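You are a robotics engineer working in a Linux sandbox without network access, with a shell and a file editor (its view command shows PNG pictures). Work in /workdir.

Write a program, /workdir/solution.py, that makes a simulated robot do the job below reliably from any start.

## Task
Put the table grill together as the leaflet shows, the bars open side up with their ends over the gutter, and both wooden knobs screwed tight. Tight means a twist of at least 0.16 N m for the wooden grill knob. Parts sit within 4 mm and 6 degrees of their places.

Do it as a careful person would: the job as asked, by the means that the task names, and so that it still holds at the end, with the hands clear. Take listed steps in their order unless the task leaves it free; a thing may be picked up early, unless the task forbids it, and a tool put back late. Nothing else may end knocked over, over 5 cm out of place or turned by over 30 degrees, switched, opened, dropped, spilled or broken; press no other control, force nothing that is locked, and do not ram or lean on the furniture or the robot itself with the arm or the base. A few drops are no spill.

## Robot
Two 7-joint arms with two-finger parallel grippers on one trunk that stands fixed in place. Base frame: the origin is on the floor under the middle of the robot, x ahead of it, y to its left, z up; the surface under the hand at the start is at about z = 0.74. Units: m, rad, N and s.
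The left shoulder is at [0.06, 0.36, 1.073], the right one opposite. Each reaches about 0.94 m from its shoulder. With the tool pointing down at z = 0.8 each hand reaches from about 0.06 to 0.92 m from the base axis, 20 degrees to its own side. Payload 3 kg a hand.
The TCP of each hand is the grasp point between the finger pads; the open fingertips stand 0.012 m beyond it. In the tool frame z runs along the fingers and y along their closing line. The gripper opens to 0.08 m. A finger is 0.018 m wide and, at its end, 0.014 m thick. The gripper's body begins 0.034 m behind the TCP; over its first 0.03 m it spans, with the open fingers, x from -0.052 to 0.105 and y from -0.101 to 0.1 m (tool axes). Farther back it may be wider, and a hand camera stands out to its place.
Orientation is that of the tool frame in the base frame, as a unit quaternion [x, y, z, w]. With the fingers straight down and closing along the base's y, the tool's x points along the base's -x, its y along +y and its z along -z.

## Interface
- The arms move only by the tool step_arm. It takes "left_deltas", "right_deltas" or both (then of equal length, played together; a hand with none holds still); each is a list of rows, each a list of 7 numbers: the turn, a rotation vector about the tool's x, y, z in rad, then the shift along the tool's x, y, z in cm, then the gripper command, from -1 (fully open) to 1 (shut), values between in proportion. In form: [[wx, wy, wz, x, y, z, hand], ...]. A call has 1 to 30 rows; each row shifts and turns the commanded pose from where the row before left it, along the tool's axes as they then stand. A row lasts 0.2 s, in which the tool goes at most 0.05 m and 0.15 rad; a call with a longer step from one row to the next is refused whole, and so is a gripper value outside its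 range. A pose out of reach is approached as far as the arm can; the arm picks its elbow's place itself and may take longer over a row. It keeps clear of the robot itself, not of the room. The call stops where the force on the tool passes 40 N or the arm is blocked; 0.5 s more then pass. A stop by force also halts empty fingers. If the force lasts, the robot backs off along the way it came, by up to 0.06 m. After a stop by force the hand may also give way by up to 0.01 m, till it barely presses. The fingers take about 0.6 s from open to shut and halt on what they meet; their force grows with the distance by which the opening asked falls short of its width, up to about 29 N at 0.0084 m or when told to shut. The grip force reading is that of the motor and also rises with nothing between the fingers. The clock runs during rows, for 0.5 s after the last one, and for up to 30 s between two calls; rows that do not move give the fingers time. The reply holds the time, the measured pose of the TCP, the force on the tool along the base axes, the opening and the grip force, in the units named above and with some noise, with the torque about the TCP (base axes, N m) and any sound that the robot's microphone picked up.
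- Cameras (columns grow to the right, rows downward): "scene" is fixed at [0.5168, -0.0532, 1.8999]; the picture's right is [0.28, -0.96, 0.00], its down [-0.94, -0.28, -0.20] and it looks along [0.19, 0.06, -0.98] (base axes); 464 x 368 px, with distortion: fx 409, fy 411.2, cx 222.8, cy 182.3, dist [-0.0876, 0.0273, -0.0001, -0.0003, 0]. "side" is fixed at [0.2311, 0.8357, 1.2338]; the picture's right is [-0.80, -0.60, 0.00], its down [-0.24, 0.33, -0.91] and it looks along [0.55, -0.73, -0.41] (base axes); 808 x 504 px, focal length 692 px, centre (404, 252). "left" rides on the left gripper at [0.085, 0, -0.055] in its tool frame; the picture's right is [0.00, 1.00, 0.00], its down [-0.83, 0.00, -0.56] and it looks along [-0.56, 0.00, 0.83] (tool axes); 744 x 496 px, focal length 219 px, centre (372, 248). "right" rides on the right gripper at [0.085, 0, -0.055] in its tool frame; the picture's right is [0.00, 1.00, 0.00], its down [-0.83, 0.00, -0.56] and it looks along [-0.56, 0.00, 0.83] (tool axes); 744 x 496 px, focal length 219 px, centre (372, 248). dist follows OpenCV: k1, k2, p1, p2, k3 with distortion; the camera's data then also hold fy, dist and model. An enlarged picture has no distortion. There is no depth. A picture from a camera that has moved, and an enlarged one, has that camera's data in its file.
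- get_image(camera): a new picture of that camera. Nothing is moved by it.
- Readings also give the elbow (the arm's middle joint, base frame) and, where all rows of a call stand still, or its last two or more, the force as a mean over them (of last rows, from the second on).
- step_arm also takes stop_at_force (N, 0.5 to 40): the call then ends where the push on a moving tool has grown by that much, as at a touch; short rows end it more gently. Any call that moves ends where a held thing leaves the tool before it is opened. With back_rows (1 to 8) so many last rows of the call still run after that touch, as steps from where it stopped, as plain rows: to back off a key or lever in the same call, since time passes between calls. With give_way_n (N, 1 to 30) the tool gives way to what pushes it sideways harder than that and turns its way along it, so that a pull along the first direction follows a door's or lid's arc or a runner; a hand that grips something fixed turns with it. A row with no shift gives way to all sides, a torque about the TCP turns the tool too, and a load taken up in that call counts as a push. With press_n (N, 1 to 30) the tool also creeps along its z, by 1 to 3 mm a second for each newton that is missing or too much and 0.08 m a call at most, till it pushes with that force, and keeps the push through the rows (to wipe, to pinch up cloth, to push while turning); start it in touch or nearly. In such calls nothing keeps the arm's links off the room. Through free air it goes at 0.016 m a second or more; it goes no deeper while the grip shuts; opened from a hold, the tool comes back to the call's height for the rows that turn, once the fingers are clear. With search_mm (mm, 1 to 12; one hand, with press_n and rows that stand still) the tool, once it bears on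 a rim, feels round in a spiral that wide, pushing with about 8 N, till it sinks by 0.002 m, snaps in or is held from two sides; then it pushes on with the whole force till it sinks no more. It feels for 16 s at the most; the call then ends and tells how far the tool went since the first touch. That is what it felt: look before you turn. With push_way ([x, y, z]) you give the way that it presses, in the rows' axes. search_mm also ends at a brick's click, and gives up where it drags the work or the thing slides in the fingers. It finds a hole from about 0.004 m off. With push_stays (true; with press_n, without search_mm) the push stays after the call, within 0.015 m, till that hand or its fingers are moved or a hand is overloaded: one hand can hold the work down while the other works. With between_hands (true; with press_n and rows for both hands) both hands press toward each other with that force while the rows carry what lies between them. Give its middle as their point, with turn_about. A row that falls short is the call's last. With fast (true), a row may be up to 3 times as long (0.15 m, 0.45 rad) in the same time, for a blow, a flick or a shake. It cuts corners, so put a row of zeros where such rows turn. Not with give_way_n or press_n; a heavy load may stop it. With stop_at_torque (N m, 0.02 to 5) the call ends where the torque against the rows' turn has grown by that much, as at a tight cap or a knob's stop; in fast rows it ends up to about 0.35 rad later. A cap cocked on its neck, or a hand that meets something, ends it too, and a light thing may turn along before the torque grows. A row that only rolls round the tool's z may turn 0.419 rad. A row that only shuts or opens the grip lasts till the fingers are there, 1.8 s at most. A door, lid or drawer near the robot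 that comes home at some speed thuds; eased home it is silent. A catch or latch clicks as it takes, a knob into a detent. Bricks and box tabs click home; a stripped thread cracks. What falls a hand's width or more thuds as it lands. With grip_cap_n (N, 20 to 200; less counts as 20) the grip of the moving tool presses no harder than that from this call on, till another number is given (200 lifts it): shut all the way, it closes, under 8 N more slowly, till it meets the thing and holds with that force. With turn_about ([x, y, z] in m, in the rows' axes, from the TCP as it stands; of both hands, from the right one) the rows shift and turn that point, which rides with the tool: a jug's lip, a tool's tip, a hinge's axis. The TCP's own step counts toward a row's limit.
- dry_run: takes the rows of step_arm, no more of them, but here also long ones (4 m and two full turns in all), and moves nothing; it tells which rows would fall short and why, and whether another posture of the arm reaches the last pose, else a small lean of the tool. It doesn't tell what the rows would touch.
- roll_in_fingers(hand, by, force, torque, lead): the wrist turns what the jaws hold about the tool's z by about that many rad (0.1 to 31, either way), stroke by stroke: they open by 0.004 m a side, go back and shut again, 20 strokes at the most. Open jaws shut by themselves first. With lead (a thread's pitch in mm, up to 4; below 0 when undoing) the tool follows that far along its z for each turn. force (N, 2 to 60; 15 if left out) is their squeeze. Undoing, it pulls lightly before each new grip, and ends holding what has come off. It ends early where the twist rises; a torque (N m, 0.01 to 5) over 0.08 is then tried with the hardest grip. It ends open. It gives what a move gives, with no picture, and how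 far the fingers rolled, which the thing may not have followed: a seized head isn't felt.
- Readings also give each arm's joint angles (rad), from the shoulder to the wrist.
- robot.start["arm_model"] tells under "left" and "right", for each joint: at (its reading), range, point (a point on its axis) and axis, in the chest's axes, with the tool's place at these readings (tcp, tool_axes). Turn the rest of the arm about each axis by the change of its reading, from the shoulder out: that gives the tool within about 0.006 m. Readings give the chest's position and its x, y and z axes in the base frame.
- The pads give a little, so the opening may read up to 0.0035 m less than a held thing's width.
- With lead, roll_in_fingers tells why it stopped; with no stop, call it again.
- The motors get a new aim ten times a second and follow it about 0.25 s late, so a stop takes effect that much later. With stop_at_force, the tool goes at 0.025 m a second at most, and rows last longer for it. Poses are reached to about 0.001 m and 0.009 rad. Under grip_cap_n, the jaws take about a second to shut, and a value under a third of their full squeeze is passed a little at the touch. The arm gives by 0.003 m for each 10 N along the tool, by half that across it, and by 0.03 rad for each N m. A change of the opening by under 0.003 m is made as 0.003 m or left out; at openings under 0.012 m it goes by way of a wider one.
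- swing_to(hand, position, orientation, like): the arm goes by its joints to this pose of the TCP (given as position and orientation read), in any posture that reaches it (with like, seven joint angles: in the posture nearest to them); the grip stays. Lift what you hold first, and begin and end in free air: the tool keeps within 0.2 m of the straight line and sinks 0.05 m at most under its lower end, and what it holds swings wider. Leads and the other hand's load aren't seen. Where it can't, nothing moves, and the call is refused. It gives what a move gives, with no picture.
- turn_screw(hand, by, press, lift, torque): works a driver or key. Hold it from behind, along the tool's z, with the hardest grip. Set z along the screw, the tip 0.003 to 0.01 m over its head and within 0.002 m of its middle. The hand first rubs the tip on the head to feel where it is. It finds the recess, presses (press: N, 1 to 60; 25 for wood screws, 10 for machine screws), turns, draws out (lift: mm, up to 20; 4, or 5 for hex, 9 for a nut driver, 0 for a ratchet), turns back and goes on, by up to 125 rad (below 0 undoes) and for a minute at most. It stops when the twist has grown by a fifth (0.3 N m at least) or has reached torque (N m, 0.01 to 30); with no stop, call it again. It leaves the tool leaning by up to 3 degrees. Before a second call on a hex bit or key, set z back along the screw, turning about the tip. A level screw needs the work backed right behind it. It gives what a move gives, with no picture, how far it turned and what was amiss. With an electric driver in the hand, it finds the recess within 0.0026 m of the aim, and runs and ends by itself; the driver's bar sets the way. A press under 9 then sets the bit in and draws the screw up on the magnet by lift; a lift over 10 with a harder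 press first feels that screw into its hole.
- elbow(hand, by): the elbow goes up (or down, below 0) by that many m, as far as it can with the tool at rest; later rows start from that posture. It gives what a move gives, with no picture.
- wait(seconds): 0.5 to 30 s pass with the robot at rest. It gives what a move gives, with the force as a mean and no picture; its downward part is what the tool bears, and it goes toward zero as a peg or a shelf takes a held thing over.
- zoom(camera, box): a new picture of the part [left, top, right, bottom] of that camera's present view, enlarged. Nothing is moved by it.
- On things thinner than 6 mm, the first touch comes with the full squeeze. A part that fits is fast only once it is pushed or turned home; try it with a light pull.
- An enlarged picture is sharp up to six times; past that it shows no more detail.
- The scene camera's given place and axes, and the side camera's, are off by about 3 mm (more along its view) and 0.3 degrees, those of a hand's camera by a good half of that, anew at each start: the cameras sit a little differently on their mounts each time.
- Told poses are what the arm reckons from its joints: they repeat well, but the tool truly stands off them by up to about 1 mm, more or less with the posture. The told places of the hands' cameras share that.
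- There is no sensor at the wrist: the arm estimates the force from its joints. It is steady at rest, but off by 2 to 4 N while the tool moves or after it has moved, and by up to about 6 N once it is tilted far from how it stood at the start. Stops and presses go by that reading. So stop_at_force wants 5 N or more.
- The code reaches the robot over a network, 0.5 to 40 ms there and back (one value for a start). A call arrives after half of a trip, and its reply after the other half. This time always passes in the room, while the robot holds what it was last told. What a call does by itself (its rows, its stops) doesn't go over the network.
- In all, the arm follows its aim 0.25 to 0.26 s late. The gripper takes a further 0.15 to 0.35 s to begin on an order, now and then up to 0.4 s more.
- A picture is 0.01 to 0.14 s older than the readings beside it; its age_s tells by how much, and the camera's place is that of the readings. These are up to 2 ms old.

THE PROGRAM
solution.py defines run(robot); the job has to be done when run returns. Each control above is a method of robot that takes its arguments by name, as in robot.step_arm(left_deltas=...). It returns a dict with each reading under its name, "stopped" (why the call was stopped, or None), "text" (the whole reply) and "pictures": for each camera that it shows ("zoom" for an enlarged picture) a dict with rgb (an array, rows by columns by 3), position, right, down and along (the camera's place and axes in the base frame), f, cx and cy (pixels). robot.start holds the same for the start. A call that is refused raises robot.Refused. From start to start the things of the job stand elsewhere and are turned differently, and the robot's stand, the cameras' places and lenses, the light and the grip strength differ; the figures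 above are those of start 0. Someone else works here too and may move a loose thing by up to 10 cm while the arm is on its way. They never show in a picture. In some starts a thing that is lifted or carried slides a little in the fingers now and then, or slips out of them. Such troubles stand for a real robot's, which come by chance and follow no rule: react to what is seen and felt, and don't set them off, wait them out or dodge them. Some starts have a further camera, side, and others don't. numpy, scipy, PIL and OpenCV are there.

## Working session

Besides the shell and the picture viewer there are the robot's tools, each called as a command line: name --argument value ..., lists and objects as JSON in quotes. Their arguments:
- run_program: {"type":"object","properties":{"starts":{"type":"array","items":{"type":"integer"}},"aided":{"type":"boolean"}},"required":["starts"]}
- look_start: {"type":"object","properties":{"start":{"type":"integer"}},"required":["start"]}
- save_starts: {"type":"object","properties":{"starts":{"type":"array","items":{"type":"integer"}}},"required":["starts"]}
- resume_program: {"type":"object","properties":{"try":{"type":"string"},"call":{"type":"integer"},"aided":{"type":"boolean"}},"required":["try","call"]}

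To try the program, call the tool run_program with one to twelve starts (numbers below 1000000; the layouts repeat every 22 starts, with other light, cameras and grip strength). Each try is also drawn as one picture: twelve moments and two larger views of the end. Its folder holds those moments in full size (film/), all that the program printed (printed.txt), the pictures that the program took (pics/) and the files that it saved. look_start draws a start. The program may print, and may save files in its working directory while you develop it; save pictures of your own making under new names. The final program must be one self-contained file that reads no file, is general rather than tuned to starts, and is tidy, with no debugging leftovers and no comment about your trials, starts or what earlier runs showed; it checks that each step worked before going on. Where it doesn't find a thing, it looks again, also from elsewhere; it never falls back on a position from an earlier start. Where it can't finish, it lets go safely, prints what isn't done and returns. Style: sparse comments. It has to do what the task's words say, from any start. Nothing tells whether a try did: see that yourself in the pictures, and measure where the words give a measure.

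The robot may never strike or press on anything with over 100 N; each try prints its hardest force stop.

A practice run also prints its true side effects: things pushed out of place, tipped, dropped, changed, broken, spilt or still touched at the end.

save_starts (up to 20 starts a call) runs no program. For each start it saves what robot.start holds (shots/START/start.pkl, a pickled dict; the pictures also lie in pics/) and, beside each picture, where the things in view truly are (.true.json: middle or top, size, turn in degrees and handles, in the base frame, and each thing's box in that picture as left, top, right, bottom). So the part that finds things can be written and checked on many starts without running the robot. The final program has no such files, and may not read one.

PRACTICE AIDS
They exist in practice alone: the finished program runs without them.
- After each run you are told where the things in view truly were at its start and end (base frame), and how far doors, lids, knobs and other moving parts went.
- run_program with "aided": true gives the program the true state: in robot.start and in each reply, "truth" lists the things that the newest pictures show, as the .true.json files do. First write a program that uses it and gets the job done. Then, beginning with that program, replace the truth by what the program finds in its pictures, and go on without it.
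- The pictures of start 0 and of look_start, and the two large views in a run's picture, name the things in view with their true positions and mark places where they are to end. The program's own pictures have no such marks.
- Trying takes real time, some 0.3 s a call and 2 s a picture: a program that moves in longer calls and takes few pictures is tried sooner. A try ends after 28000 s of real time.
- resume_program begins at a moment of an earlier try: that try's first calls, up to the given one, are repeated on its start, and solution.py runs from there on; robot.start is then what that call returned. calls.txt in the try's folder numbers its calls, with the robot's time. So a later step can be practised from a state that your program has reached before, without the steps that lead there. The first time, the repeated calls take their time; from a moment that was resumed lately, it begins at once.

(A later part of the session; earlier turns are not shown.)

run_program --starts '[78,70,88,101]' --aided true

```text
start 78: the program ran to its end; ended at 2037 s after 1273 calls; force stops 0; side effects: none; picture: runs/029_start78/film.png
truly, at the start (base frame, m): table grill body middle [0.738, 0.041, 0.781], turned -1.0 degrees; grill bar middle [0.796, 0.442, 0.766], turned -102.0 degrees; grill bar middle [0.788, 0.404, 0.766], turned -102.0 degrees; grill bar middle [0.78, 0.367, 0.766], turned -102.0 degrees; grill bar middle [0.772, 0.33, 0.766], turned -102.0 degrees; grill bar middle [0.764, 0.293, 0.766], turned -102.0 degrees; grill bar middle [0.756, 0.256, 0.766], turned -102.0 degrees; notched bearer middle [0.726, -0.257, 0.766], turned 0.0 degrees; notched bearer middle [0.726, -0.294, 0.766], turned 0.0 degrees; grease gutter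 middle [0.727, -0.342, 0.762], turned 0.0 degrees; fire brick middle [0.655, -0.396, 0.763], turned -90.0 degrees; fire brick middle [0.655, -0.46, 0.763], turned -90.0 degrees; fire brick middle [0.799, -0.396, 0.763], turned -90.0 degrees; fire brick middle [0.799, -0.46, 0.763], turned -90.0 degrees; wooden grill knob middle [0.581, 0.439, 0.76], turned 108.0 degrees; wooden grill knob middle [0.608, 0.18, 0.756], turned 92.0 degrees
truly, at the end (base frame, m): table grill body middle [0.612, -0.049, 0.781], turned -90.0 degrees; grill bar middle [0.622, 0.055, 0.828], turned -90.0 degrees; grill bar middle [0.623, 0.013, 0.828], turned 90.0 degrees; grill bar middle [0.623, -0.029, 0.828], turned 90.0 degrees; grill bar middle [0.623, -0.071, 0.828], turned 90.0 degrees; grill bar middle [0.623, -0.113, 0.828], turned 90.0 degrees; grill bar middle [0.623, -0.155, 0.828], turned -90.0 degrees; notched bearer middle [0.701, -0.05, 0.817], turned 90.0 degrees; notched bearer middle [0.557, -0.05, 0.811], turned 90.0 degrees; grease gutter middle [0.526, -0.05, 0.797], turned 90.0 degrees; fire brick middle [0.629, -0.145, 0.772], turned -90.0 degrees; fire brick middle [0.629, -0.082, 0.772], turned -90.0 degrees; fire brick middle [0.63, 0.047, 0.772], turned -90.0 degrees; fire brick middle [0.629, -0.018, 0.772], turned -90.0 degrees; wooden grill knob middle [0.63, 0.124, 0.828], turned 24.0 degrees; wooden grill knob middle [0.629, -0.222, 0.828], turned 147.0 degrees
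DROP brick
DROP brick
DROP brick
DROP brick
DROP bearer
DROP gutter
DROP bar
DROP bar
DROP bar
DROP bar
DROP bar
the fingers did not get round the bar
the fingers did not get round the knob
DROP knob
the fingers did not get round the knob

start 70: the program ran to its end; ended at 1720 s after 1056 calls; force stops 0; side effects: none; picture: runs/029_start70/film.png
truly, at the start (base frame, m): table grill body middle [0.703, -0.124, 0.781], turned -90.0 degrees; grill bar middle [0.585, 0.327, 0.748], turned 170.0 degrees; grill bar middle [0.799, 0.294, 0.766], turned -89.0 degrees; grill bar middle [0.799, 0.256, 0.766], turned -89.0 degrees; grill bar middle [0.8, 0.218, 0.766], turned -89.0 degrees; grill bar middle [0.8, 0.18, 0.766], turned -89.0 degrees; grill bar middle [0.801, 0.142, 0.766], turned -89.0 degrees; notched bearer middle [0.75, -0.355, 0.766], turned 0.0 degrees; notched bearer middle [0.75, -0.392, 0.766], turned 0.0 degrees; grease gutter middle [0.75, -0.44, 0.762], turned 0.0 degrees; fire brick middle [0.678, -0.494, 0.763], turned -90.0 degrees; fire brick middle [0.678, -0.558, 0.763], turned -90.0 degrees; fire brick middle [0.822, -0.494, 0.763], turned -90.0 degrees; fire brick middle [0.822, -0.558, 0.763], turned -90.0 degrees; wooden grill knob middle [0.828, 0.345, 0.767], turned 79.0 degrees; wooden grill knob middle [0.659, 0.196, 0.767], turned -90.0 degrees
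truly, at the end (base frame, m): table grill body middle [0.614, -0.072, 0.781], turned -90.0 degrees; grill bar middle [0.624, 0.032, 0.828], turned -90.0 degrees; grill bar middle [0.625, -0.01, 0.828], turned 90.0 degrees; grill bar middle [0.625, -0.052, 0.828], turned 90.0 degrees; grill bar middle [0.625, -0.094, 0.828], turned 90.0 degrees; grill bar middle [0.625, -0.136, 0.828], turned 90.0 degrees; grill bar middle [0.626, -0.178, 0.828], turned -90.0 degrees; notched bearer middle [0.559, -0.073, 0.811], turned 90.0 degrees; notched bearer middle [0.704, -0.073, 0.817], turned 90.0 degrees; grease gutter middle [0.527, -0.072, 0.797], turned 90.0 degrees; fire brick middle [0.631, -0.168, 0.772], turned -90.0 degrees; fire brick middle [0.631, -0.104, 0.772], turned -90.0 degrees; fire brick middle [0.633, 0.024, 0.772], turned -90.0 degrees; fire brick middle [0.631, -0.039, 0.772], turned -90.0 degrees; wooden grill knob middle [0.631, 0.101, 0.828], turned 104.0 degrees; wooden grill knob middle [0.631, -0.245, 0.828], turned 139.0 degrees
DROP brick
DROP bearer
stopped in row 2 (right hand): the held thing left the tool; the commanded pose is now the measured one
DROP bar
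DROP bar
DROP bar
DROP bar
the fingers did not get round the bar
the fingers did not get round the bar
DROP knob

start 88: the program ran to its end; ended at 1789 s after 1160 calls; force stops 0; side effects: none; picture: runs/029_start88/film.png
truly, at the start (base frame, m): table grill body middle [0.674, 0.047, 0.781], turned -96.0 degrees; grill bar middle [0.816, 0.494, 0.766], turned -90.0 degrees; grill bar middle [0.816, 0.456, 0.766], turned -90.0 degrees; grill bar middle [0.815, 0.418, 0.766], turned -90.0 degrees; grill bar middle [0.815, 0.38, 0.766], turned -90.0 degrees; grill bar middle [0.815, 0.342, 0.766], turned -90.0 degrees; grill bar middle [0.815, 0.304, 0.766], turned -90.0 degrees; notched bearer middle [0.751, -0.21, 0.766], turned 0.0 degrees; notched bearer middle [0.751, -0.247, 0.766], turned 0.0 degrees; grease gutter middle [0.75, -0.295, 0.762], turned 0.0 degrees; fire brick middle [0.678, -0.348, 0.763], turned -90.0 degrees; fire brick middle [0.678, -0.412, 0.763], turned -90.0 degrees; fire brick middle [0.822, -0.349, 0.763], turned -90.0 degrees; fire brick middle [0.822, -0.413, 0.763], turned -90.0 degrees; wooden grill knob middle [0.637, 0.431, 0.767], turned 129.0 degrees; wooden grill knob middle [0.637, 0.344, 0.767], turned -73.0 degrees
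truly, at the end (base frame, m): table grill body middle [0.624, 0.032, 0.781], turned -90.0 degrees; grill bar middle [0.635, 0.094, 0.828], turned -90.0 degrees; grill bar middle [0.635, 0.136, 0.828], turned -90.0 degrees; grill bar middle [0.635, 0.052, 0.828], turned 90.0 degrees; grill bar middle [0.636, 0.01, 0.828], turned 90.0 degrees; grill bar middle [0.635, -0.032, 0.828], turned 90.0 degrees; grill bar middle [0.635, -0.074, 0.828], turned -90.0 degrees; notched bearer middle [0.57, 0.031, 0.811], turned 90.0 degrees; notched bearer middle [0.714, 0.03, 0.817], turned 90.0 degrees; grease gutter middle [0.539, 0.032, 0.797], turned 90.0 degrees; fire brick middle [0.642, 0.125, 0.772], turned -90.0 degrees; fire brick middle [0.641, 0.001, 0.772], turned -90.0 degrees; fire brick middle [0.641, -0.063, 0.772], turned -90.0 degrees; fire brick middle [0.641, 0.063, 0.772], turned -90.0 degrees; wooden grill knob middle [0.641, -0.141, 0.828], turned -146.0 degrees; wooden grill knob middle [0.643, 0.205, 0.828], turned 176.0 degrees
DROP brick
DROP brick
DROP brick
DROP bearer
DROP bearer
DROP gutter
DROP bar
DROP bar
DROP bar
DROP bar
DROP bar
DROP knob

start 101: the program ran to its end; ended at 1814 s after 1160 calls; force stops 0; side effects: none; picture: runs/029_start101/film.png
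truly, at the start (base frame, m): table grill body middle [0.76, -0.064, 0.781], turned -94.0 degrees; grill bar middle [0.845, 0.38, 0.766], turned -90.0 degrees; grill bar middle [0.845, 0.342, 0.766], turned -90.0 degrees; grill bar middle [0.845, 0.304, 0.766], turned -90.0 degrees; grill bar middle [0.845, 0.266, 0.766], turned -90.0 degrees; grill bar middle [0.845, 0.228, 0.766], turned -90.0 degrees; grill bar middle [0.845, 0.19, 0.766], turned -90.0 degrees; notched bearer middle [0.8, -0.305, 0.766], turned 0.0 degrees; notched bearer middle [0.8, -0.342, 0.766], turned 0.0 degrees; grease gutter middle [0.8, -0.39, 0.762], turned 0.0 degrees; fire brick middle [0.728, -0.444, 0.763], turned -90.0 degrees; fire brick middle [0.728, -0.508, 0.763], turned -90.0 degrees; fire brick middle [0.872, -0.444, 0.763], turned -90.0 degrees; fire brick middle [0.872, -0.508, 0.763], turned -90.0 degrees; wooden grill knob middle [0.699, 0.285, 0.767], turned 102.0 degrees; wooden grill knob middle [0.668, 0.209, 0.767], turned 143.0 degrees
truly, at the end (base frame, m): table grill body middle [0.664, -0.031, 0.781], turned -90.0 degrees; grill bar middle [0.676, 0.03, 0.828], turned -90.0 degrees; grill bar middle [0.676, 0.073, 0.828], turned -90.0 degrees; grill bar middle [0.675, -0.011, 0.828], turned 90.0 degrees; grill bar middle [0.676, -0.054, 0.828], turned 90.0 degrees; grill bar middle [0.677, -0.095, 0.828], turned 90.0 degrees; grill bar middle [0.675, -0.137, 0.828], turned -90.0 degrees; notched bearer middle [0.753, -0.032, 0.817], turned 90.0 degrees; notched bearer middle [0.609, -0.032, 0.811], turned 90.0 degrees; grease gutter middle [0.579, -0.032, 0.797], turned 90.0 degrees; fire brick middle [0.681, -0.127, 0.772], turned -90.0 degrees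; fire brick middle [0.681, -0.062, 0.772], turned -90.0 degrees; fire brick middle [0.681, 0.063, 0.772], turned -90.0 degrees; fire brick middle [0.681, 0.0, 0.772], turned -90.0 degrees; wooden grill knob middle [0.682, -0.204, 0.828], turned 162.0 degrees; wooden grill knob middle [0.681, 0.142, 0.828], turned -144.0 degrees
DROP brick
DROP brick
DROP brick
DROP brick
DROP gutter
DROP bar
DROP bar
DROP bar
DROP bar
DROP knob
DROP knob
```

```bash
cd /workdir && cp -r src out/src_029 && cd dev && cat build.py && python3 build.py final && wc /workdir/solution.py && wc -l ../src/* && ls /workdir/runs | tail -8
```

```text
import glob,sys,re
def text(dev=True,upto='99'):
    s=''.join(open(f).read() for f in sorted(glob.glob('/workdir/src/[0-9]*.py')) if f.split('/')[-1][:2]<=upto and (dev or 'dev' not in f.split('/')[-1]))
    if not dev: s=''.join(l for l in s.splitlines(True) if not l.rstrip().endswith('# DEV'))
    return s
if __name__=='__main__':
    open('/workdir/solution.py','w').write(text('final' not in sys.argv))
  2112  13180 105734 /workdir/solution.py
    85 ../src/00_head.py
    71 ../src/05_dev.py
   216 ../src/10_shapes.py
   380 ../src/20_vision.py
   264 ../src/30_robot.py
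   230 ../src/40_bench.py
   437 ../src/50_plan.py
   543 ../src/60_job.py
  2226 total
025_start87
026_start78
027_start78
028_start78
029_start101
029_start70
029_start78
029_start88
```

```bash
cd /workdir && for d in runs/029_*; do echo == $d; grep -n "TROUBLE" $d/log.txt | head -30; done
```

```text
== runs/029_start101
24:[69 101s] !!!!!!!! TROUBLE DROP brick
64:[187 267s] !!!!!!!! TROUBLE DROP brick
93:[262 371s] !!!!!!!! TROUBLE DROP brick
123:[337 474s] !!!!!!!! TROUBLE DROP brick
181:[461 625s] !!!!!!!! TROUBLE DROP gutter
218:[540 719s] !!!!!!!! TROUBLE DROP bar
281:[667 883s] !!!!!!!! TROUBLE DROP bar
312:[741 974s] !!!!!!!! TROUBLE DROP bar
344:[814 1058s] !!!!!!!! TROUBLE DROP bar
390:[918 1184s] !!!!!!!! TROUBLE DROP knob
444:[1030 1488s] !!!!!!!! TROUBLE DROP knob
== runs/029_start70
38:[94 134s] !!!!!!!! TROUBLE DROP brick
95:[219 290s] !!!!!!!! TROUBLE DROP bearer
149:[338 464s] !!!!!!!! TROUBLE stopped in row 2 (right hand): the held thing left the tool; the commanded pose is now the measured one
184:[415 559s] !!!!!!!! TROUBLE DROP bar
218:[486 643s] !!!!!!!! TROUBLE DROP bar
261:[586 772s] !!!!!!!! TROUBLE DROP bar
306:[689 905s] !!!!!!!! TROUBLE DROP bar
326:[736 978s] !!!!!!!! TROUBLE the fingers did not get round the bar
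346:[781 1041s] !!!!!!!! TROUBLE the fingers did not get round the bar
395:[892 1197s] !!!!!!!! TROUBLE DROP knob
== runs/029_start78
24:[68 134s] !!!!!!!! TROUBLE DROP brick
52:[138 222s] !!!!!!!! TROUBLE DROP brick
81:[209 325s] !!!!!!!! TROUBLE DROP brick
110:[278 410s] !!!!!!!! TROUBLE DROP brick
154:[371 524s] !!!!!!!! TROUBLE DROP bearer
186:[440 604s] !!!!!!!! TROUBLE DROP gutter
221:[514 692s] !!!!!!!! TROUBLE DROP bar
270:[611 814s] !!!!!!!! TROUBLE DROP bar
300:[682 901s] !!!!!!!! TROUBLE DROP bar
331:[754 989s] !!!!!!!! TROUBLE DROP bar
363:[825 1078s] !!!!!!!! TROUBLE DROP bar
384:[867 1153s] !!!!!!!! TROUBLE the fingers did not get round the bar
435:[968 1288s] !!!!!!!! TROUBLE the fingers did not get round the knob
455:[1011 1345s] !!!!!!!! TROUBLE DROP knob
510:[1117 1656s] !!!!!!!! TROUBLE the fingers did not get round the knob
== runs/029_start88
45:[145 206s] !!!!!!!! TROUBLE DROP brick
73:[213 293s] !!!!!!!! TROUBLE DROP brick
115:[306 410s] !!!!!!!! TROUBLE DROP brick
145:[377 497s] !!!!!!!! TROUBLE DROP bearer
176:[447 579s] !!!!!!!! TROUBLE DROP bearer
208:[515 659s] !!!!!!!! TROUBLE DROP gutter
243:[587 745s] !!!!!!!! TROUBLE DROP bar
278:[655 826s] !!!!!!!! TROUBLE DROP bar
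307:[727 915s] !!!!!!!! TROUBLE DROP bar
351:[824 1042s] !!!!!!!! TROUBLE DROP bar
383:[892 1124s] !!!!!!!! TROUBLE DROP bar
464:[1055 1497s] !!!!!!!! TROUBLE DROP knob
```

```bash
cd /workdir && sed -n 1,700p solution.py
```

```text
"""Assembles the table grill. Lengths are in mm, angles in degrees, poses are 4 x 4 matrices."""
import collections
import copy
import functools
import itertools

import cv2
import numpy as np
from numpy.lib.stride_tricks import sliding_window_view
from scipy.spatial import ConvexHull
from scipy.spatial.transform import Rotation

cv2.setNumThreads(1)
RANDOM = np.random.default_rng(0)
norm = np.linalg.norm
inv = np.linalg.inv
UP = np.array([0., 0., 1.])
TABLE, TABLE_BACK = 740, 945
SWING_HEIGHT = TABLE + 270
TIGHT, PITCH = .16, 1.25


# ---------------------------------------------------------------- poses

def pose(place=(0, 0, 0), axes=np.eye(3)):
    T = np.eye(4)
    T[:3, :3], T[:3, 3] = axes, place
    return T


def shift(x=0, y=0, z=0):
    return pose((x, y, z))


def raised(T, height):
    return shift(z=height) @ T


def turn(axis, degrees):
    i, j = {'x': (1, 2), 'y': (2, 0), 'z': (0, 1)}[axis]
    c, s = np.cos(np.radians(degrees)), np.sin(np.radians(degrees))
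    T = np.eye(4)
    T[i, i], T[i, j], T[j, i], T[j, j] = c, -s, s, c
    return T


def apply(T, points):
    return points @ T[:3, :3].T + T[:3, 3]


def nudged(T, step):
    """T shifted and turned (in rad) about its own origin, along the base axes."""
    return pose(T[:3, 3] + step[:3], Rotation.from_rotvec(step[3:]).as_matrix() @ T[:3, :3])


def step_between(A, B):
    return np.r_[B[:3, 3] - A[:3, 3], Rotation.from_matrix(B[:3, :3] @ A[:3, :3].T).as_rotvec()]


def gap(A, B):
    step = step_between(A, B)
    return norm(step[:3]), np.degrees(norm(step[3:]))


def heading(direction):
    return np.degrees(np.arctan2(direction[1], direction[0]))


def wrap(degrees):
    return (degrees + 180) % 360 - 180


def unit(v):
    return v / np.maximum(norm(v, axis=-1, keepdims=True), 1e-9)


def spread(shifts, turns, axes=np.eye(3)):
    """Square root of a pose covariance, from deviations along and about the given axes."""
    root = np.zeros((6, 6))
    root[:3, :3], root[3:, 3:] = axes * shifts, axes * np.radians(turns)
    return root


def grid(low, high, step, z):
    return box(np.arange(low[0], high[0] + 1, step), np.arange(low[1], high[1] + 1, step), [z])


# ---------------------------------------------------------------- shapes

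def box(x, y, z):
    return np.array(list(itertools.product(x, y, z)), float)


def prism(axis, span, outline):
    return np.array([np.insert(np.array(p, float), axis, s) for s in span for p in outline])


def lathe(profile, x=0, y=0, sides=16):
    angles = np.arange(sides) * 2 * np.pi / sides
    return np.array([[x + r * np.cos(a), y + r * np.sin(a), z] for r, z in profile for a in angles])


class Solid:
    """A union of convex pieces, with points sampled along its edges."""

    def __init__(self, pieces, step=4, crease=0.9):
        self.corners = np.vstack(pieces)
        self.radius = norm(self.corners, axis=1).max()
        self.low, self.high = self.corners.min(0), self.corners.max(0)
        self.hull = ConvexHull(self.corners).equations
        planes, edges, facets = [], [], []
        for piece in pieces:
            hull = ConvexHull(piece)
            faces = hull.equations
            planes.append(faces[np.unique(faces.round(4), axis=0, return_index=True)[1]])
            facets += zip(piece[hull.simplices], faces[:, :3])
            for face, k in itertools.product(range(len(faces)), range(3)):
                other = hull.neighbors[face, k]
                if other > face and faces[face, :3] @ faces[other, :3] < 0.9999:
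                    a, b = piece[np.delete(hull.simplices[face], k)]
                    count = int(np.ceil(norm(b - a) / step))
                    edges += [[a + (b - a) * (i + .5) / count, unit(b - a), faces[face, :3], faces[other, :3]]
                              for i in range(count)]
        self.planes = np.vstack(planes).astype(np.float32)
        self.first = np.cumsum([0] + [len(p) for p in planes[:-1]])
        points, tangents, left, right = np.array(edges).transpose(1, 0, 2)
        smooth = (left * right).sum(1) > crease
        # An edge that is buried, or lies flat in the union's surface, is no edge.
        covered = sum(self.distance(points + .25 * (np.cos(a) * left + np.sin(a) * np.cross(tangents, left))) < 0
                      for a in (np.arange(24) + .5) * np.pi / 12)
        keep = ((covered != 12) | smooth) & (covered < 24)
        self.points, self.tangents, self.left, self.right, self.smooth = (
            a[keep] for a in (points, tangents, left, right, smooth))
        self.glances = {}
        triangles, normals = (np.array(a) for a in zip(*facets))
        area = norm(np.cross(triangles[:, 1] - triangles[:, 0], triangles[:, 2] - triangles[:, 0]), axis=1)
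        chosen = RANDOM.choice(len(area), 1000, p=area / area.sum())
        spots = np.einsum('ij,ijk->ik', RANDOM.dirichlet((1.5, 1.5, 1.5), len(chosen)), triangles[chosen])
        outside = self.distance(spots + .2 * normals[chosen]) > 0
        self.spots, self.normals = spots[outside], normals[chosen][outside]

    def distance(self, points):
        heights = points.astype(np.float32) @ self.planes[:, :3].T + self.planes[:, 3]
        return np.maximum.reduceat(heights, self.first, axis=1).min(1)

    def nearest(self, points, most):
        points = points[((points > self.low - most) & (points < self.high + most)).all(1)]
        return min(most, self.distance(points).min()) if len(points) else most

    def hides(self, eye, points, margin=-0.15):
        start = self.planes[:, :3] @ eye.astype(np.float32) + self.planes[:, 3] - np.float32(margin)
        rate = (points - eye).astype(np.float32) @ self.planes[:, :3].T
        cross = -start / np.where(rate == 0, np.float32(1e-9), rate)
        enter = np.maximum.reduceat(np.where(rate < 0, cross, 0), self.first, axis=1)
        leave = np.minimum.reduceat(np.where(rate >= 0, cross, 1), self.first, axis=1)
        return (np.maximum(enter, 0) < np.minimum(leave, 1)).any(1)

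    def outline(self, eye, stride=1):
        sight = eye - self.points
        left, right = (sight * self.left).sum(1) > 0, (sight * self.right).sum(1) > 0
        index = np.flatnonzero(np.where(self.smooth, left != right, left | right))[::stride]
        return index[~self.hides(eye, self.points[index])]

    def top(self, T, count):
        """Points on the faces that look upward in the pose T."""
        return self.spots[self.normals @ T[2, :3] > .6][:count]

    def glance(self, eye, count):
        """A few edge points seen from roughly that side, as many across the long axis as along it."""
        key = tuple(np.round(unit(eye) * 7).astype(int))
        if key not in self.glances:
            self.glances[key] = self.outline(unit(np.array(key, float)) * 700, 1 + len(self.points) // 900)
        index = self.glances[key]
        lengthwise = abs(self.tangents[index, 0]) > .95
        groups = [g for g in (index[lengthwise], index[~lengthwise]) if len(g)]
        return np.concatenate([g[np.linspace(0, len(g) - 1, count // len(groups)).astype(int)] for g in groups])


STUD_U, STUD_TOP, EAR_TOP = 173, 78, 62


def body_pieces():
    """Origin on the table under the middle of the box, x along it, the gutter's brackets toward -y."""
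    pieces = [box((-143, 143), (-88, 88), (16, 20))]
    for side in (-1, 1):
        half = [box((140, 143), (-88, 88), (20, 82)),
                box((143, 192), (-20, 20), (59, EAR_TOP)),
                lathe([(4, EAR_TOP), (4, STUD_TOP - 1), (3, STUD_TOP)], STUD_U),
                box((100, 137), (-123, -88), (42, 46)),
                box((134, 137), (-121, -88), (46, 59)),
                prism(0, (100, 137), [(-119, 46), (-123, 46), (-123, 59), (-122, 59), (-119, 52)])]
        for edge, floor in ((-1, 56), (1, 62)):
            half.append(lathe([(11, 0), (11, 16)], 128, 73 * edge))
            half.append(box((129, 140), (72 * edge - 6.5, 72 * edge + 6.5), (floor - 5.5, floor)))
            for cheek in (-1, 1):
                profile = [(2.5, floor), (6.5, floor), (6.5, 82), (5, 82), (2.5, 75)]
                half.append(prism(0, (129, 140), [(72 * edge + cheek * v, z) for v, z in profile]))
        for pocket, cheek in itertools.product((31.5, 94.5), (-1, 1)):
            profile = [(24, 20), (29, 20), (29, 27), (26, 27)]
            half.append(prism(1, (-45, 45), [(pocket + cheek * u, z) for u, z in profile]))
        pieces += [piece * (side, 1, 1) for piece in half]
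        pieces.append(box((-140, 140), (85 * side, 88 * side), (20, 70)))
        profile = [(56.8, 20), (61.3, 20), (61.3, 27), (58.7, 27)]
        pieces.append(prism(0, (-125, 125), [(side * v, z) for v, z in profile]))
    return pieces


def bearer_pieces():
    notches = (np.arange(6) - 2.5) * 42
    starts = [[(-139, -15), (-139, 15)]] + [[(x, -15), (x, 5), (x + 12.8, 15)] for x in notches]
    ends = [[(x, -15), (x, 5), (x - 12.8, 15)] for x in notches] + [[(139, -15), (139, 15)]]
    return [prism(1, (-2, 2), a + b) for a, b in zip(starts, ends)]


def gutter_pieces():
    outer, inner = ([(-y, z) for y, z in half[::-1]] + half
                    for half in ([(12.5, -11), (14.5, -9), (14.5, 11)], [(12.1, -10), (13.5, -8.6), (13.5, 11)]))
    return ([prism(0, (-132, 132), outer[k:k + 2] + inner[k:k + 2]) for k in range(5)]
            + [prism(0, (129 * side, 132 * side), inner) for side in (-1, 1)])


def bar_pieces():
    flank = [(0, -8.65), (12, .95), (10.5, 1.6), (0, -6.15)]
    wall = [(12, .95), (10.5, 1.6), (10.5, 8.65), (12, 8.65)]
    return [prism(0, (-98, 98), [(side * y, z) for y, z in part]) for side in (-1, 1) for part in (flank, wall)]


def knob_pieces():
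    """The axis is x, from the bored neck to the head."""
    profiles = ([(12, -26), (12, -8)], [(12, -8), (16, -.5), (16, 21.5), (11, 26)], [(4.5, -26.3), (4.5, -26)])
    return [lathe(profile, sides=24)[:, [2, 0, 1]] for profile in profiles]


@functools.lru_cache(None)
def hand_solid(opening, camera=True):
    pieces = [prism(1, (-101, 101), [(-20, -34), (20, -34), (31, -55), (31, -105), (-31, -105), (-31, -55)]),
              box((-52, -30), (-17, 17), (-90, -38)),
              lathe([(46, -105), (46, -260)], sides=8)]
    if camera:
        pieces.append(prism(1, (-16, 16), [(72, -52), (95, -43), (114, -68), (96, -90), (72, -90)]))
        pieces.append(box((30, 80), (-10, 10), (-100, -70)))
    for side in (-1, 1):
        face = opening / 2
        pieces.append(box((-9, 9), (face * side, (face + 14) * side), (-7, 12)))
        flare = [(3, -7), (15, -7), (27, -25), (27, -34), (10, -34)]
        pieces.append(prism(0, (-10, 10), [((face + y) * side, z) for y, z in flare]))
    return Solid(pieces, step=7)


@functools.lru_cache(None)
def jaw_space(opening):
    return Solid([box((-9, 9), (-opening / 2, opening / 2), (-7, 12))], step=7)


FOREARM = Solid([lathe([(60, -60), (60, 430)], sides=8)], step=40)


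class FingerPads:
    """The edges of the open finger pads that the hand's own camera sees."""
    radius = 55

    def __init__(self):
        x, root, tip = 8.74, -6.23, 8.82
        lines = [((x, 41, tip), (x, 53, tip)), ((x, 49.43, -5), (x, 49.43, 8)), ((x, 54.24, -3), (x, 54.24, 8)),
                 ((x, 41, root), (x, 48, root)), ((-x, 41, root), (-x, 48, root)), ((8, 48.47, root), (-8, 48.47, root))]
        lines += [((s * 8, 40, root), (s * 4, 40, root)) for s in (-1, 1)]
        lines += [((s * x, 40, -6), (s * x, 40, -1)) for s in (-1, 1)]
        lines = np.array(lines)
        lines = np.r_[lines, lines * (1, -1, 1)]
        self.points = np.vstack([np.linspace(a, b, 8) for a, b in lines])
        self.tangents = np.repeat(unit(lines[:, 1] - lines[:, 0]), 8, axis=0)
        self.solid = self

    def outline(self, eye, stride=1):
        return np.arange(len(self.points))


class Kind:
    """twins: turns that leave it the same; rests: ways it can lie, the usual first; tint: see likeness();
    merit: how well a picture has to match for the thing to be taken as there."""

    def __init__(self, name, solid, count, twins, rests, tint, merit):
        self.name, self.solid, self.count, self.twins, self.tint, self.merit = name, solid, count, twins, tint, merit
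        self.rests = [shift(z=-apply(R, solid.corners)[:, 2].min()) @ R for R in rests]


LEVEL = np.eye(4)
END_FOR_END = [LEVEL, turn('z', 180)]
TABLE_TINT, STEEL_TINT = (0, 0, .035), (.09, -.01, .05)
BODY = Kind('body', Solid(body_pieces(), 6), 1, [LEVEL], [LEVEL], (.065, .045, .05), .3)
BRICK = Kind('brick', Solid([box((-55, 55), (-22.5, 22.5), (-12.5, 12.5))], 3), 4,
             END_FOR_END + [turn('x', 180), turn('y', 180)], [LEVEL, turn('x', 90)], (.56, -.28, .09), .5)
BEARER = Kind('bearer', Solid(bearer_pieces(), 3), 2, END_FOR_END, [LEVEL, turn('x', 90)], (.11, -.03, .06), .5)
GUTTER = Kind('gutter', Solid(gutter_pieces(), 3), 1, END_FOR_END,
              [LEVEL, turn('x', 90), turn('x', 180)], STEEL_TINT, .4)
BAR = Kind('bar', Solid(bar_pieces(), 3), 6, END_FOR_END, [turn('x', a) for a in (0, 60, 100, 180)], STEEL_TINT, .48)
KNOB = Kind('knob', Solid(knob_pieces(), 2.5, crease=.6), 2, [turn('x', a) for a in range(0, 360, 15)],
            [LEVEL, turn('y', -90), turn('y', 90)], (.41, -.3, .075), .46)
PARTS, STEEL = [BRICK, BEARER, GUTTER, BAR, KNOB], [BEARER, GUTTER, BAR]
OUTLINE = BODY.solid.points[::20]


# ---------------------------------------------------------------- pictures and model fitting

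def thin_edges(image):
    """Strength (0 to 1) and direction (in eighths of a half turn) of an image's edges."""
    gx, gy = (cv2.Sobel(image, cv2.CV_32F, *order, scale=1 / 8) for order in ((1, 0), (0, 1)))
    xx, yy, xy = (np.einsum('ijk,ijk->ij', a, b) for a, b in ((gx, gx), (gy, gy), (gx, gy)))
    # What is left of the gradient after blurring is shade, not an edge.
    sx, sy = cv2.GaussianBlur(gx, (0, 0), 3), cv2.GaussianBlur(gy, (0, 0), 3)
    size = np.sqrt(xx + yy)
    sharp = size - .8 * np.sqrt(np.einsum('ijk,ijk->ij', sx, sx) + np.einsum('ijk,ijk->ij', sy, sy))
    angle = np.arctan2(cv2.GaussianBlur(2 * xy, (0, 0), 1), cv2.GaussianBlur(xx - yy, (0, 0), 1)) / 2
    rows, columns = np.indices(size.shape, np.float32)
    du, dv = np.cos(angle), np.sin(angle)
    ridge = ((size >= cv2.remap(size, columns + du, rows + dv, cv2.INTER_LINEAR))
             & (size > cv2.remap(size, columns - du, rows - dv, cv2.INTER_LINEAR)))
    return ridge * edge_strength(sharp, grain(size)), (angle * np.float32(8 / np.pi) + 4) % 8


def grain(gradient):
    sample = gradient[::3, ::3]
    return float(np.percentile(sample[sample > 0], 25)) if sample.any() else 1.


def edge_strength(gradient, noise):
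    above = np.maximum(gradient - 1.2 * noise, 0)
    return above / (above + noise + 1.5)


def chroma(rgb):
    logs = np.log(rgb.astype(np.float32) + 4)
    return logs[..., ::2] - logs[..., 1:2]


def likeness(colours, tint):
    """A tint is the chroma relative to the table's, and how far that may be off."""
    return np.exp(-((colours - np.float32(tint[:2])) ** 2).sum(-1) / np.float32(2 * tint[2] ** 2))
< truncated lines 339-437 >
... self.maps[level]

    def edges_near(self, points, tangents, reach):
        """Offsets and strengths of the edges that run beside the model's points, and the pixel normals."""
        pixels = self.project(points)
        along = self.project(points + .1 * tangents) - pixels
        length = norm(along, axis=1) * 10
        along = unit(along)
        normal = along[:, ::-1] * (-1, 1)
        offsets = np.arange(-reach - 2, reach + 3)
        profile = 0
        for slide in np.linspace(-1, 1, 5):
            spots = (pixels + along * np.minimum(3, 1.5 * length[:, None]) * slide)[:, None]
            spots = (spots + offsets[:, None] * normal[:, None]).astype(np.float32)
            profile = profile + cv2.remap(self.image, spots, None, cv2.INTER_LINEAR, borderMode=cv2.BORDER_REPLICATE)
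        change = (profile[:, 2:] - profile[:, :-2]) / 10
        slope = norm(change, axis=2)
        shade = norm(cv2.GaussianBlur(change, (13, 1), 3), axis=2)[:, 1:-1]
        before, here, after = slope[:, :-2], slope[:, 1:-1], slope[:, 2:]
        fine = np.clip(.5 * (before - after) / np.minimum(before - 2 * here + after, -1e-6), -.5, .5)
        strength = edge_strength(here - .8 * shade, .6 * self.noise) * ((here > before) & (here >= after))
        return offsets[2:-2] + fine, strength, normal

    def plan_view(self, low, size, step, height, image=None):
        """The picture as it falls on the level plane at that height; rows run along y."""
        axes = self.T[:3, :3].T
        corner = np.r_[low, height] - self.eye
        camera = np.array([[self.focal, 0, self.centre[0]], [0, self.focal, self.centre[1]], [0, 0, 1]])
        warp = camera @ np.c_[axes[:, :2] * step, axes @ corner]
        return cv2.warpPerspective(self.image if image is None else image, warp, tuple(map(int, size)),
                                   flags=cv2.INTER_LINEAR | cv2.WARP_INVERSE_MAP)


def balance(tangents):
    """Weights under which the few edges across a part count nearly as much as its long ones."""
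    lengthwise = abs(tangents[:, 0]) > .95
    share = lengthwise.mean()
    weights = np.where(lengthwise, 1 / (share + .1), 1 / (1.1 - share))
    return weights / weights.sum()


def grope(thing, views, doubt, others=(), tries=1500):
    """Annealed random search for the pose near the thing's present one that lies best on the edges."""
    solid, start, doubt, sights, counts = thing.solid, thing.T, thing.freedom(doubt), [], []
    for view in views:
        index = view.visible(thing, others)
        if len(index) > 8:
            counts.append(len(index))
            weights = np.cumsum(balance(solid.tangents[index]))
            index = index[np.searchsorted(weights, (np.arange(110) + .5) / 110)]
            sights.append((view, solid.points[index] @ start[:3, :3].T, solid.tangents[index] @ start[:3, :3].T))
    if not sights:
        return
    reach = norm(doubt[:3], axis=0).max() + .3 * solid.radius * norm(doubt[3:], axis=0).max()
    samples, width = RANDOM.normal(size=(tries, 6)) * 1.3, .45
    while True:
        steps = samples @ doubt.T
        turns = Rotation.from_rotvec(steps[:, 3:]).as_matrix().transpose(0, 2, 1)
        score = -(samples ** 2).sum(1) * .35
        for (view, arms, tangents), count in zip(sights, counts):
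            points = arms @ turns + (start[:3, 3] + steps[:, :3])[:, None]
            pixels = view.project(points)
            bins = direction_bins(view.project(points + .1 * tangents @ turns) - pixels)
            blur = .6 * width * reach * view.focal / view.depth(start[:3, 3])
            level = int(np.clip(np.round(np.log2(max(blur, 1) / 1.2)), 0, 3))
            maps = view.edge_maps(level)
            cells = np.clip((pixels + .5) / 2 ** level, 0, np.array(maps.shape[:0:-1]) - 1).astype(int)
            score += maps[bins, cells[..., 1], cells[..., 0]].mean(1) * count / sum(counts)
        best = samples[np.argsort(-score)[:40]]
        if width * reach < .4:
            break
        samples = np.r_[best, np.repeat(best, 12, 0) + RANDOM.normal(size=(480, 6)) * width]
        width *= .65
    thing.T = nudged(start, doubt @ best[0])


def fit(doubts, views, others=(), blurs=(2, 1.5, 1.1, .9, .8, .7)):
    """Pulls the things (keys of doubts) and the cameras onto the edges; sets each thing's match."""
    blocks = list(doubts) + list(views)
    roots = [thing.freedom(doubt) for thing, doubt in doubts.items()] + [view.doubt for view in views]
    state = np.concatenate([np.zeros(6 * len(doubts))] + [view.correction for view in views])
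    everything = list({*others, *doubts})
    for count, blur in enumerate(blurs):
        if count in (0, 3):
            seen = [(i, j, blocks[j].visible(thing, everything))
                    for i, thing in enumerate(doubts) for j in range(len(doubts), len(blocks))]
        normal, pull, hits = np.eye(len(state)), -state, [[] for _ in doubts]
        for i, j, index in seen:
            thing, view = blocks[i], blocks[j]
            if len(index) < 6:
                continue
            points, tangents = apply(thing.T, thing.solid.points[index]), thing.solid.tangents[index]
            depth = view.depth(points)
            width = (blur * np.hypot(1, .35 * view.focal / depth))[:, None]
            offsets, strength, across = view.edges_near(points, tangents @ thing.T[:3, :3].T, int(3 * width.mean()) + 4)
            votes = strength * np.exp(-(offsets / width) ** 2 / 2)
            total = votes.sum(1)
            error = (votes * offsets).sum(1) / np.maximum(total, 1e-9)
            slant = (across * (view.project(points) - view.centre)).sum(1)
            slope = np.c_[across * view.focal, -slant] @ view.T[:3, :3].T / depth[:, None]
            J = np.c_[np.c_[slope, np.cross(points - thing.place, slope)] @ roots[i],
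                      -np.c_[slope, np.cross(points - view.eye, slope)] @ roots[j]]
            weight = total / (total + .3) * (blur / width[:, 0] / 1.5) ** 2
            slots = np.r_[6 * i:6 * i + 6, 6 * j:6 * j + 6]
            normal[np.ix_(slots, slots)] += J.T @ (J * weight[:, None])
            pull[slots] += J.T @ (weight * error)
            chance = strength.mean(1) * 2.5 * width[:, 0]
            detail = np.ones_like(depth) if thing.kind is BODY else view.focal / depth
            hits[i].append(np.c_[np.minimum(total, 1) - .5 * np.minimum(chance, 1), abs(tangents[:, 0]) > .95, detail])
        step = 1.25 * np.linalg.solve(normal, pull)
        state += step
        for k, block in enumerate(blocks):
            block.T = nudged(block.T, roots[k] @ step[6 * k:6 * k + 6])
    for view, correction in zip(views, state.reshape(-1, 6)[len(doubts):]):
        view.correction = correction
    for thing, found in zip(doubts, hits):
        value, lengthwise, detail = np.vstack(found or [(0, 0, 1)]).T
        shares = [(value * detail)[lengthwise == k].sum() / (detail[lengthwise == k].sum() + 2 * detail.mean())
                  for k in (0, 1)]
        thing.match = np.sqrt(np.prod(np.maximum(shares, 0)))


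def settle(thing, views, others, doubt, reaches=(1.5,), enough=.55):
    """Fits the thing from where it is thought to be and, if that is poor, from what ever wider searches find."""
    others, best = [other for other in others if other is not thing], None
    for reach in (0, *reaches):
        guess, copies = Thing(thing.kind, thing.T), [copy.copy(view) for view in views]
        if reach:
            grope(guess, copies, doubt * reach, others, tries=int(500 * reach))
        fit({guess: doubt}, copies, others)
        if best is None or guess.match > best[0].match + (.04 if thing.kind is BODY else .015):
            best = guess, copies
        if reach and best[0].match > enough:
            break
    thing.T, thing.match = best[0].T, best[0].match
    for view, fitted in zip(views, best[1]):
        view.T, view.correction = fitted.T, fitted.correction


def explained(thing, views, others):
    """How much of the pictures' edges the thing accounts for, less what it would by chance."""
    total = 0
    for view in views:
        index = view.visible(thing, others, 2000)
        ends = thing.solid.points[index, None] + thing.solid.tangents[index, None] * [[-1.5], [1.5]]
        drawn = np.zeros(view.size[::-1], np.uint8)
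        cv2.polylines(drawn, (16 * view.project(apply(thing.T, ends))).astype(np.int32), False, 1, 2, shift=4)
        total += (view.edges[0][drawn > 0] - .08).sum() * view.depth(thing.place) / view.focal
    return total


def tinted(thing, views, others=()):
    """How well the thing's upper faces have its colour."""
    points = apply(thing.T, thing.solid.top(thing.T, 120)) + (0, 0, .3)
    shares = [likeness(chroma(view.colours(points[view.shows(points, {thing, *others})])) - view.camera.white, thing.kind.tint)
              for view in views]
    return np.concatenate(shares).sum() / (sum(map(len, shares)) + 1)


def in_line(A, B, length):
    between = inv(A) @ B
    aligned = abs(between[0, 0]) > .98 if length > 50 else between[0, 0] > .9
    return aligned and between[2, 2] > .9 and abs(between[0, 3]) < length and norm(between[1:3, 3]) < 6


class Plan:
    """A view laid out on a level plane, in which resting things are sought at every place and heading."""

    def __init__(self, view, low, high, height, step, rim=160):
        self.view, self.low, self.high, self.height, self.step = view, np.array(low), np.array(high), height, step
        self.origin = self.low - rim
        size = 2 * np.ceil((self.high + rim - self.origin) / step)
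        image = view.plan_view(self.origin - step / 4, size, step / 2, height)
        self.maps = edge_maps(thin_edges(image), 1.5, 2)
        rgb = view.plan_view(self.origin - step / 4, size, step / 2, height, view.rgb)
        self.colours = chroma(cv2.resize(rgb, None, fx=.5, fy=.5, interpolation=cv2.INTER_AREA)) - view.camera.white

    def flatten(self, points):
        eye = self.view.eye
        return (eye + (points - eye) * (self.height - eye[2]) / (points[:, 2:] - eye[2]))[:, :2]

    def scan(self, kind, rest, floor, most, taken=(), tried=(), cell=260):
        """The likeliest poses of that kind lying in that way on a floor of that height."""
        solid, found = kind.solid, []
        free = np.ones(self.colours.shape[:2], np.uint8)
        for thing in taken:
            corners = box((-143, 143), (-88, 88), (20, 70)) if thing.kind is BODY else thing.solid.corners
            corners = (self.flatten(apply(thing.T, corners)) - self.origin) / self.step
            cv2.fillConvexPoly(free, cv2.convexHull(corners.round().astype(np.int32)), 0)
        counts = np.ceil((self.high - self.low) / cell).astype(int)
        size = np.ceil((self.high - self.low) / counts / self.step).astype(int)
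        tinted = (100 * likeness(self.colours, kind.tint) - 50).astype(np.int8)
        windows = sliding_window_view(np.r_[self.maps, tinted[None]] * free.astype(np.int8), size[::-1], (1, 2))
        upright = abs(rest[2, 0]) > .9
        mirrored = kind.twins is END_FOR_END and abs(rest[2, 1]) < .01 or kind is BRICK
        yaws = [0] if upright else np.arange(0, 180 if mirrored else 360, min(12, 90 * self.step / solid.radius))
        for corner in self.low + np.array(list(np.ndindex(*counts))) * size * self.step:
            middle = corner + size * self.step / 2
            best, best_yaw = np.zeros(size[::-1], np.int16), np.zeros(size[::-1], np.float32)
            for yaw in yaws:
                T = shift(*middle, floor) @ turn('z', yaw) @ rest
                index = solid.glance(apply(inv(T), self.view.eye), 64)
                points = apply(T, solid.points[index])
                flat = self.flatten(points)
                bins = direction_bins(self.flatten(points + solid.tangents[index] @ T[:3, :3].T) - flat)
                top = self.flatten(apply(T, solid.top(T, 32)))
                flat, bins = np.r_[flat, top], np.r_[bins, np.full(len(top), 8)]
                cells = np.round((flat - middle + corner - self.origin) / self.step).astype(int)
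                cells = np.clip(cells, 0, np.array(windows.shape[2:0:-1]) - 1)
                score = windows[bins, cells[:, 1], cells[:, 0]].sum(0, dtype=np.int16)
                best_yaw[score > best] = yaw
                np.maximum(best, score, out=best)
            near = corner[0] + np.arange(size[0]) * self.step < (TABLE_BACK if kind in STEEL else np.inf)
            rows, columns = np.nonzero((best == cv2.dilate(best, np.ones((5, 5)))) & (best > 0) & near)
            for k in np.argsort(-best[rows, columns])[:8 * (most + len(tried))]:
                row, column = rows[k], columns[k]
                place = corner + np.array([column, row]) * self.step
                # The template was made for the cell's middle; undo the parallax of being off it.
                rise = (floor + 1.5 * rest[2, 3] - self.height) * (kind is not BODY)
                place = place - (place - middle) * rise / (self.view.eye[2] - self.height)
                found.append((best[row, column] / 64 / 120, shift(*place, floor) @ turn('z', best_yaw[row, column]) @ rest))
        poses = []
        for _, T in sorted(found, key=lambda pair: -pair[0]):
            if len(poses) < most and not any(in_line(T, other, solid.high[0]) for other in (*poses, *tried)):
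                poses.append(T)
        return poses


def stitch(views):
    """One view from enlargements that were taken from the same place."""
    focal = min(view.focal for view in views)
    low = np.min([-v.centre * focal / v.focal for v in views], axis=0)
    high = np.max([(v.size - v.centre) * focal / v.focal for v in views], axis=0)
    size = tuple(map(int, high - low))
    total, weight = np.zeros(size[::-1] + (3,), np.float32), np.zeros(size[::-1], np.float32)
    for view in views:
        scale = focal / view.focal
        warp = np.c_[np.eye(2) * scale, -low - view.centre * scale]
        rows, columns = (np.minimum(np.arange(n), np.arange(n)[::-1]).astype(np.float32) for n in view.size[::-1])
        share = cv2.warpAffine(np.minimum.outer(rows, columns), warp, size)
        total += cv2.warpAffine(view.rgb, warp, size, flags=cv2.INTER_CUBIC) * share[..., None]
        weight += share
    rgb = (total / np.maximum(weight, 1e-3)[..., None] + .5).astype(np.uint8)
    return View(rgb, views[0].T, focal, -low, views[0].doubt, views[0].camera, views[0].hands)


# ---------------------------------------------------------------- arms and cameras

class Trouble(Exception):
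    """A step went wrong, so that the things have to be looked at anew."""


def tool_down(place, yaw=0, pitch=0):
    """At yaw 0 the hand's camera is toward the robot; pitch swings the fingertips away from it."""
    return shift(*place) @ turn('z', yaw) @ turn('y', 180 - pitch)


def rigid(place, axes):
    return pose(1000 * np.array(place), Rotation.from_matrix(axes).as_matrix())


def eased(count):
    return (1 - np.cos(np.arange(1, count + 1) * np.pi / count)) / 2
```

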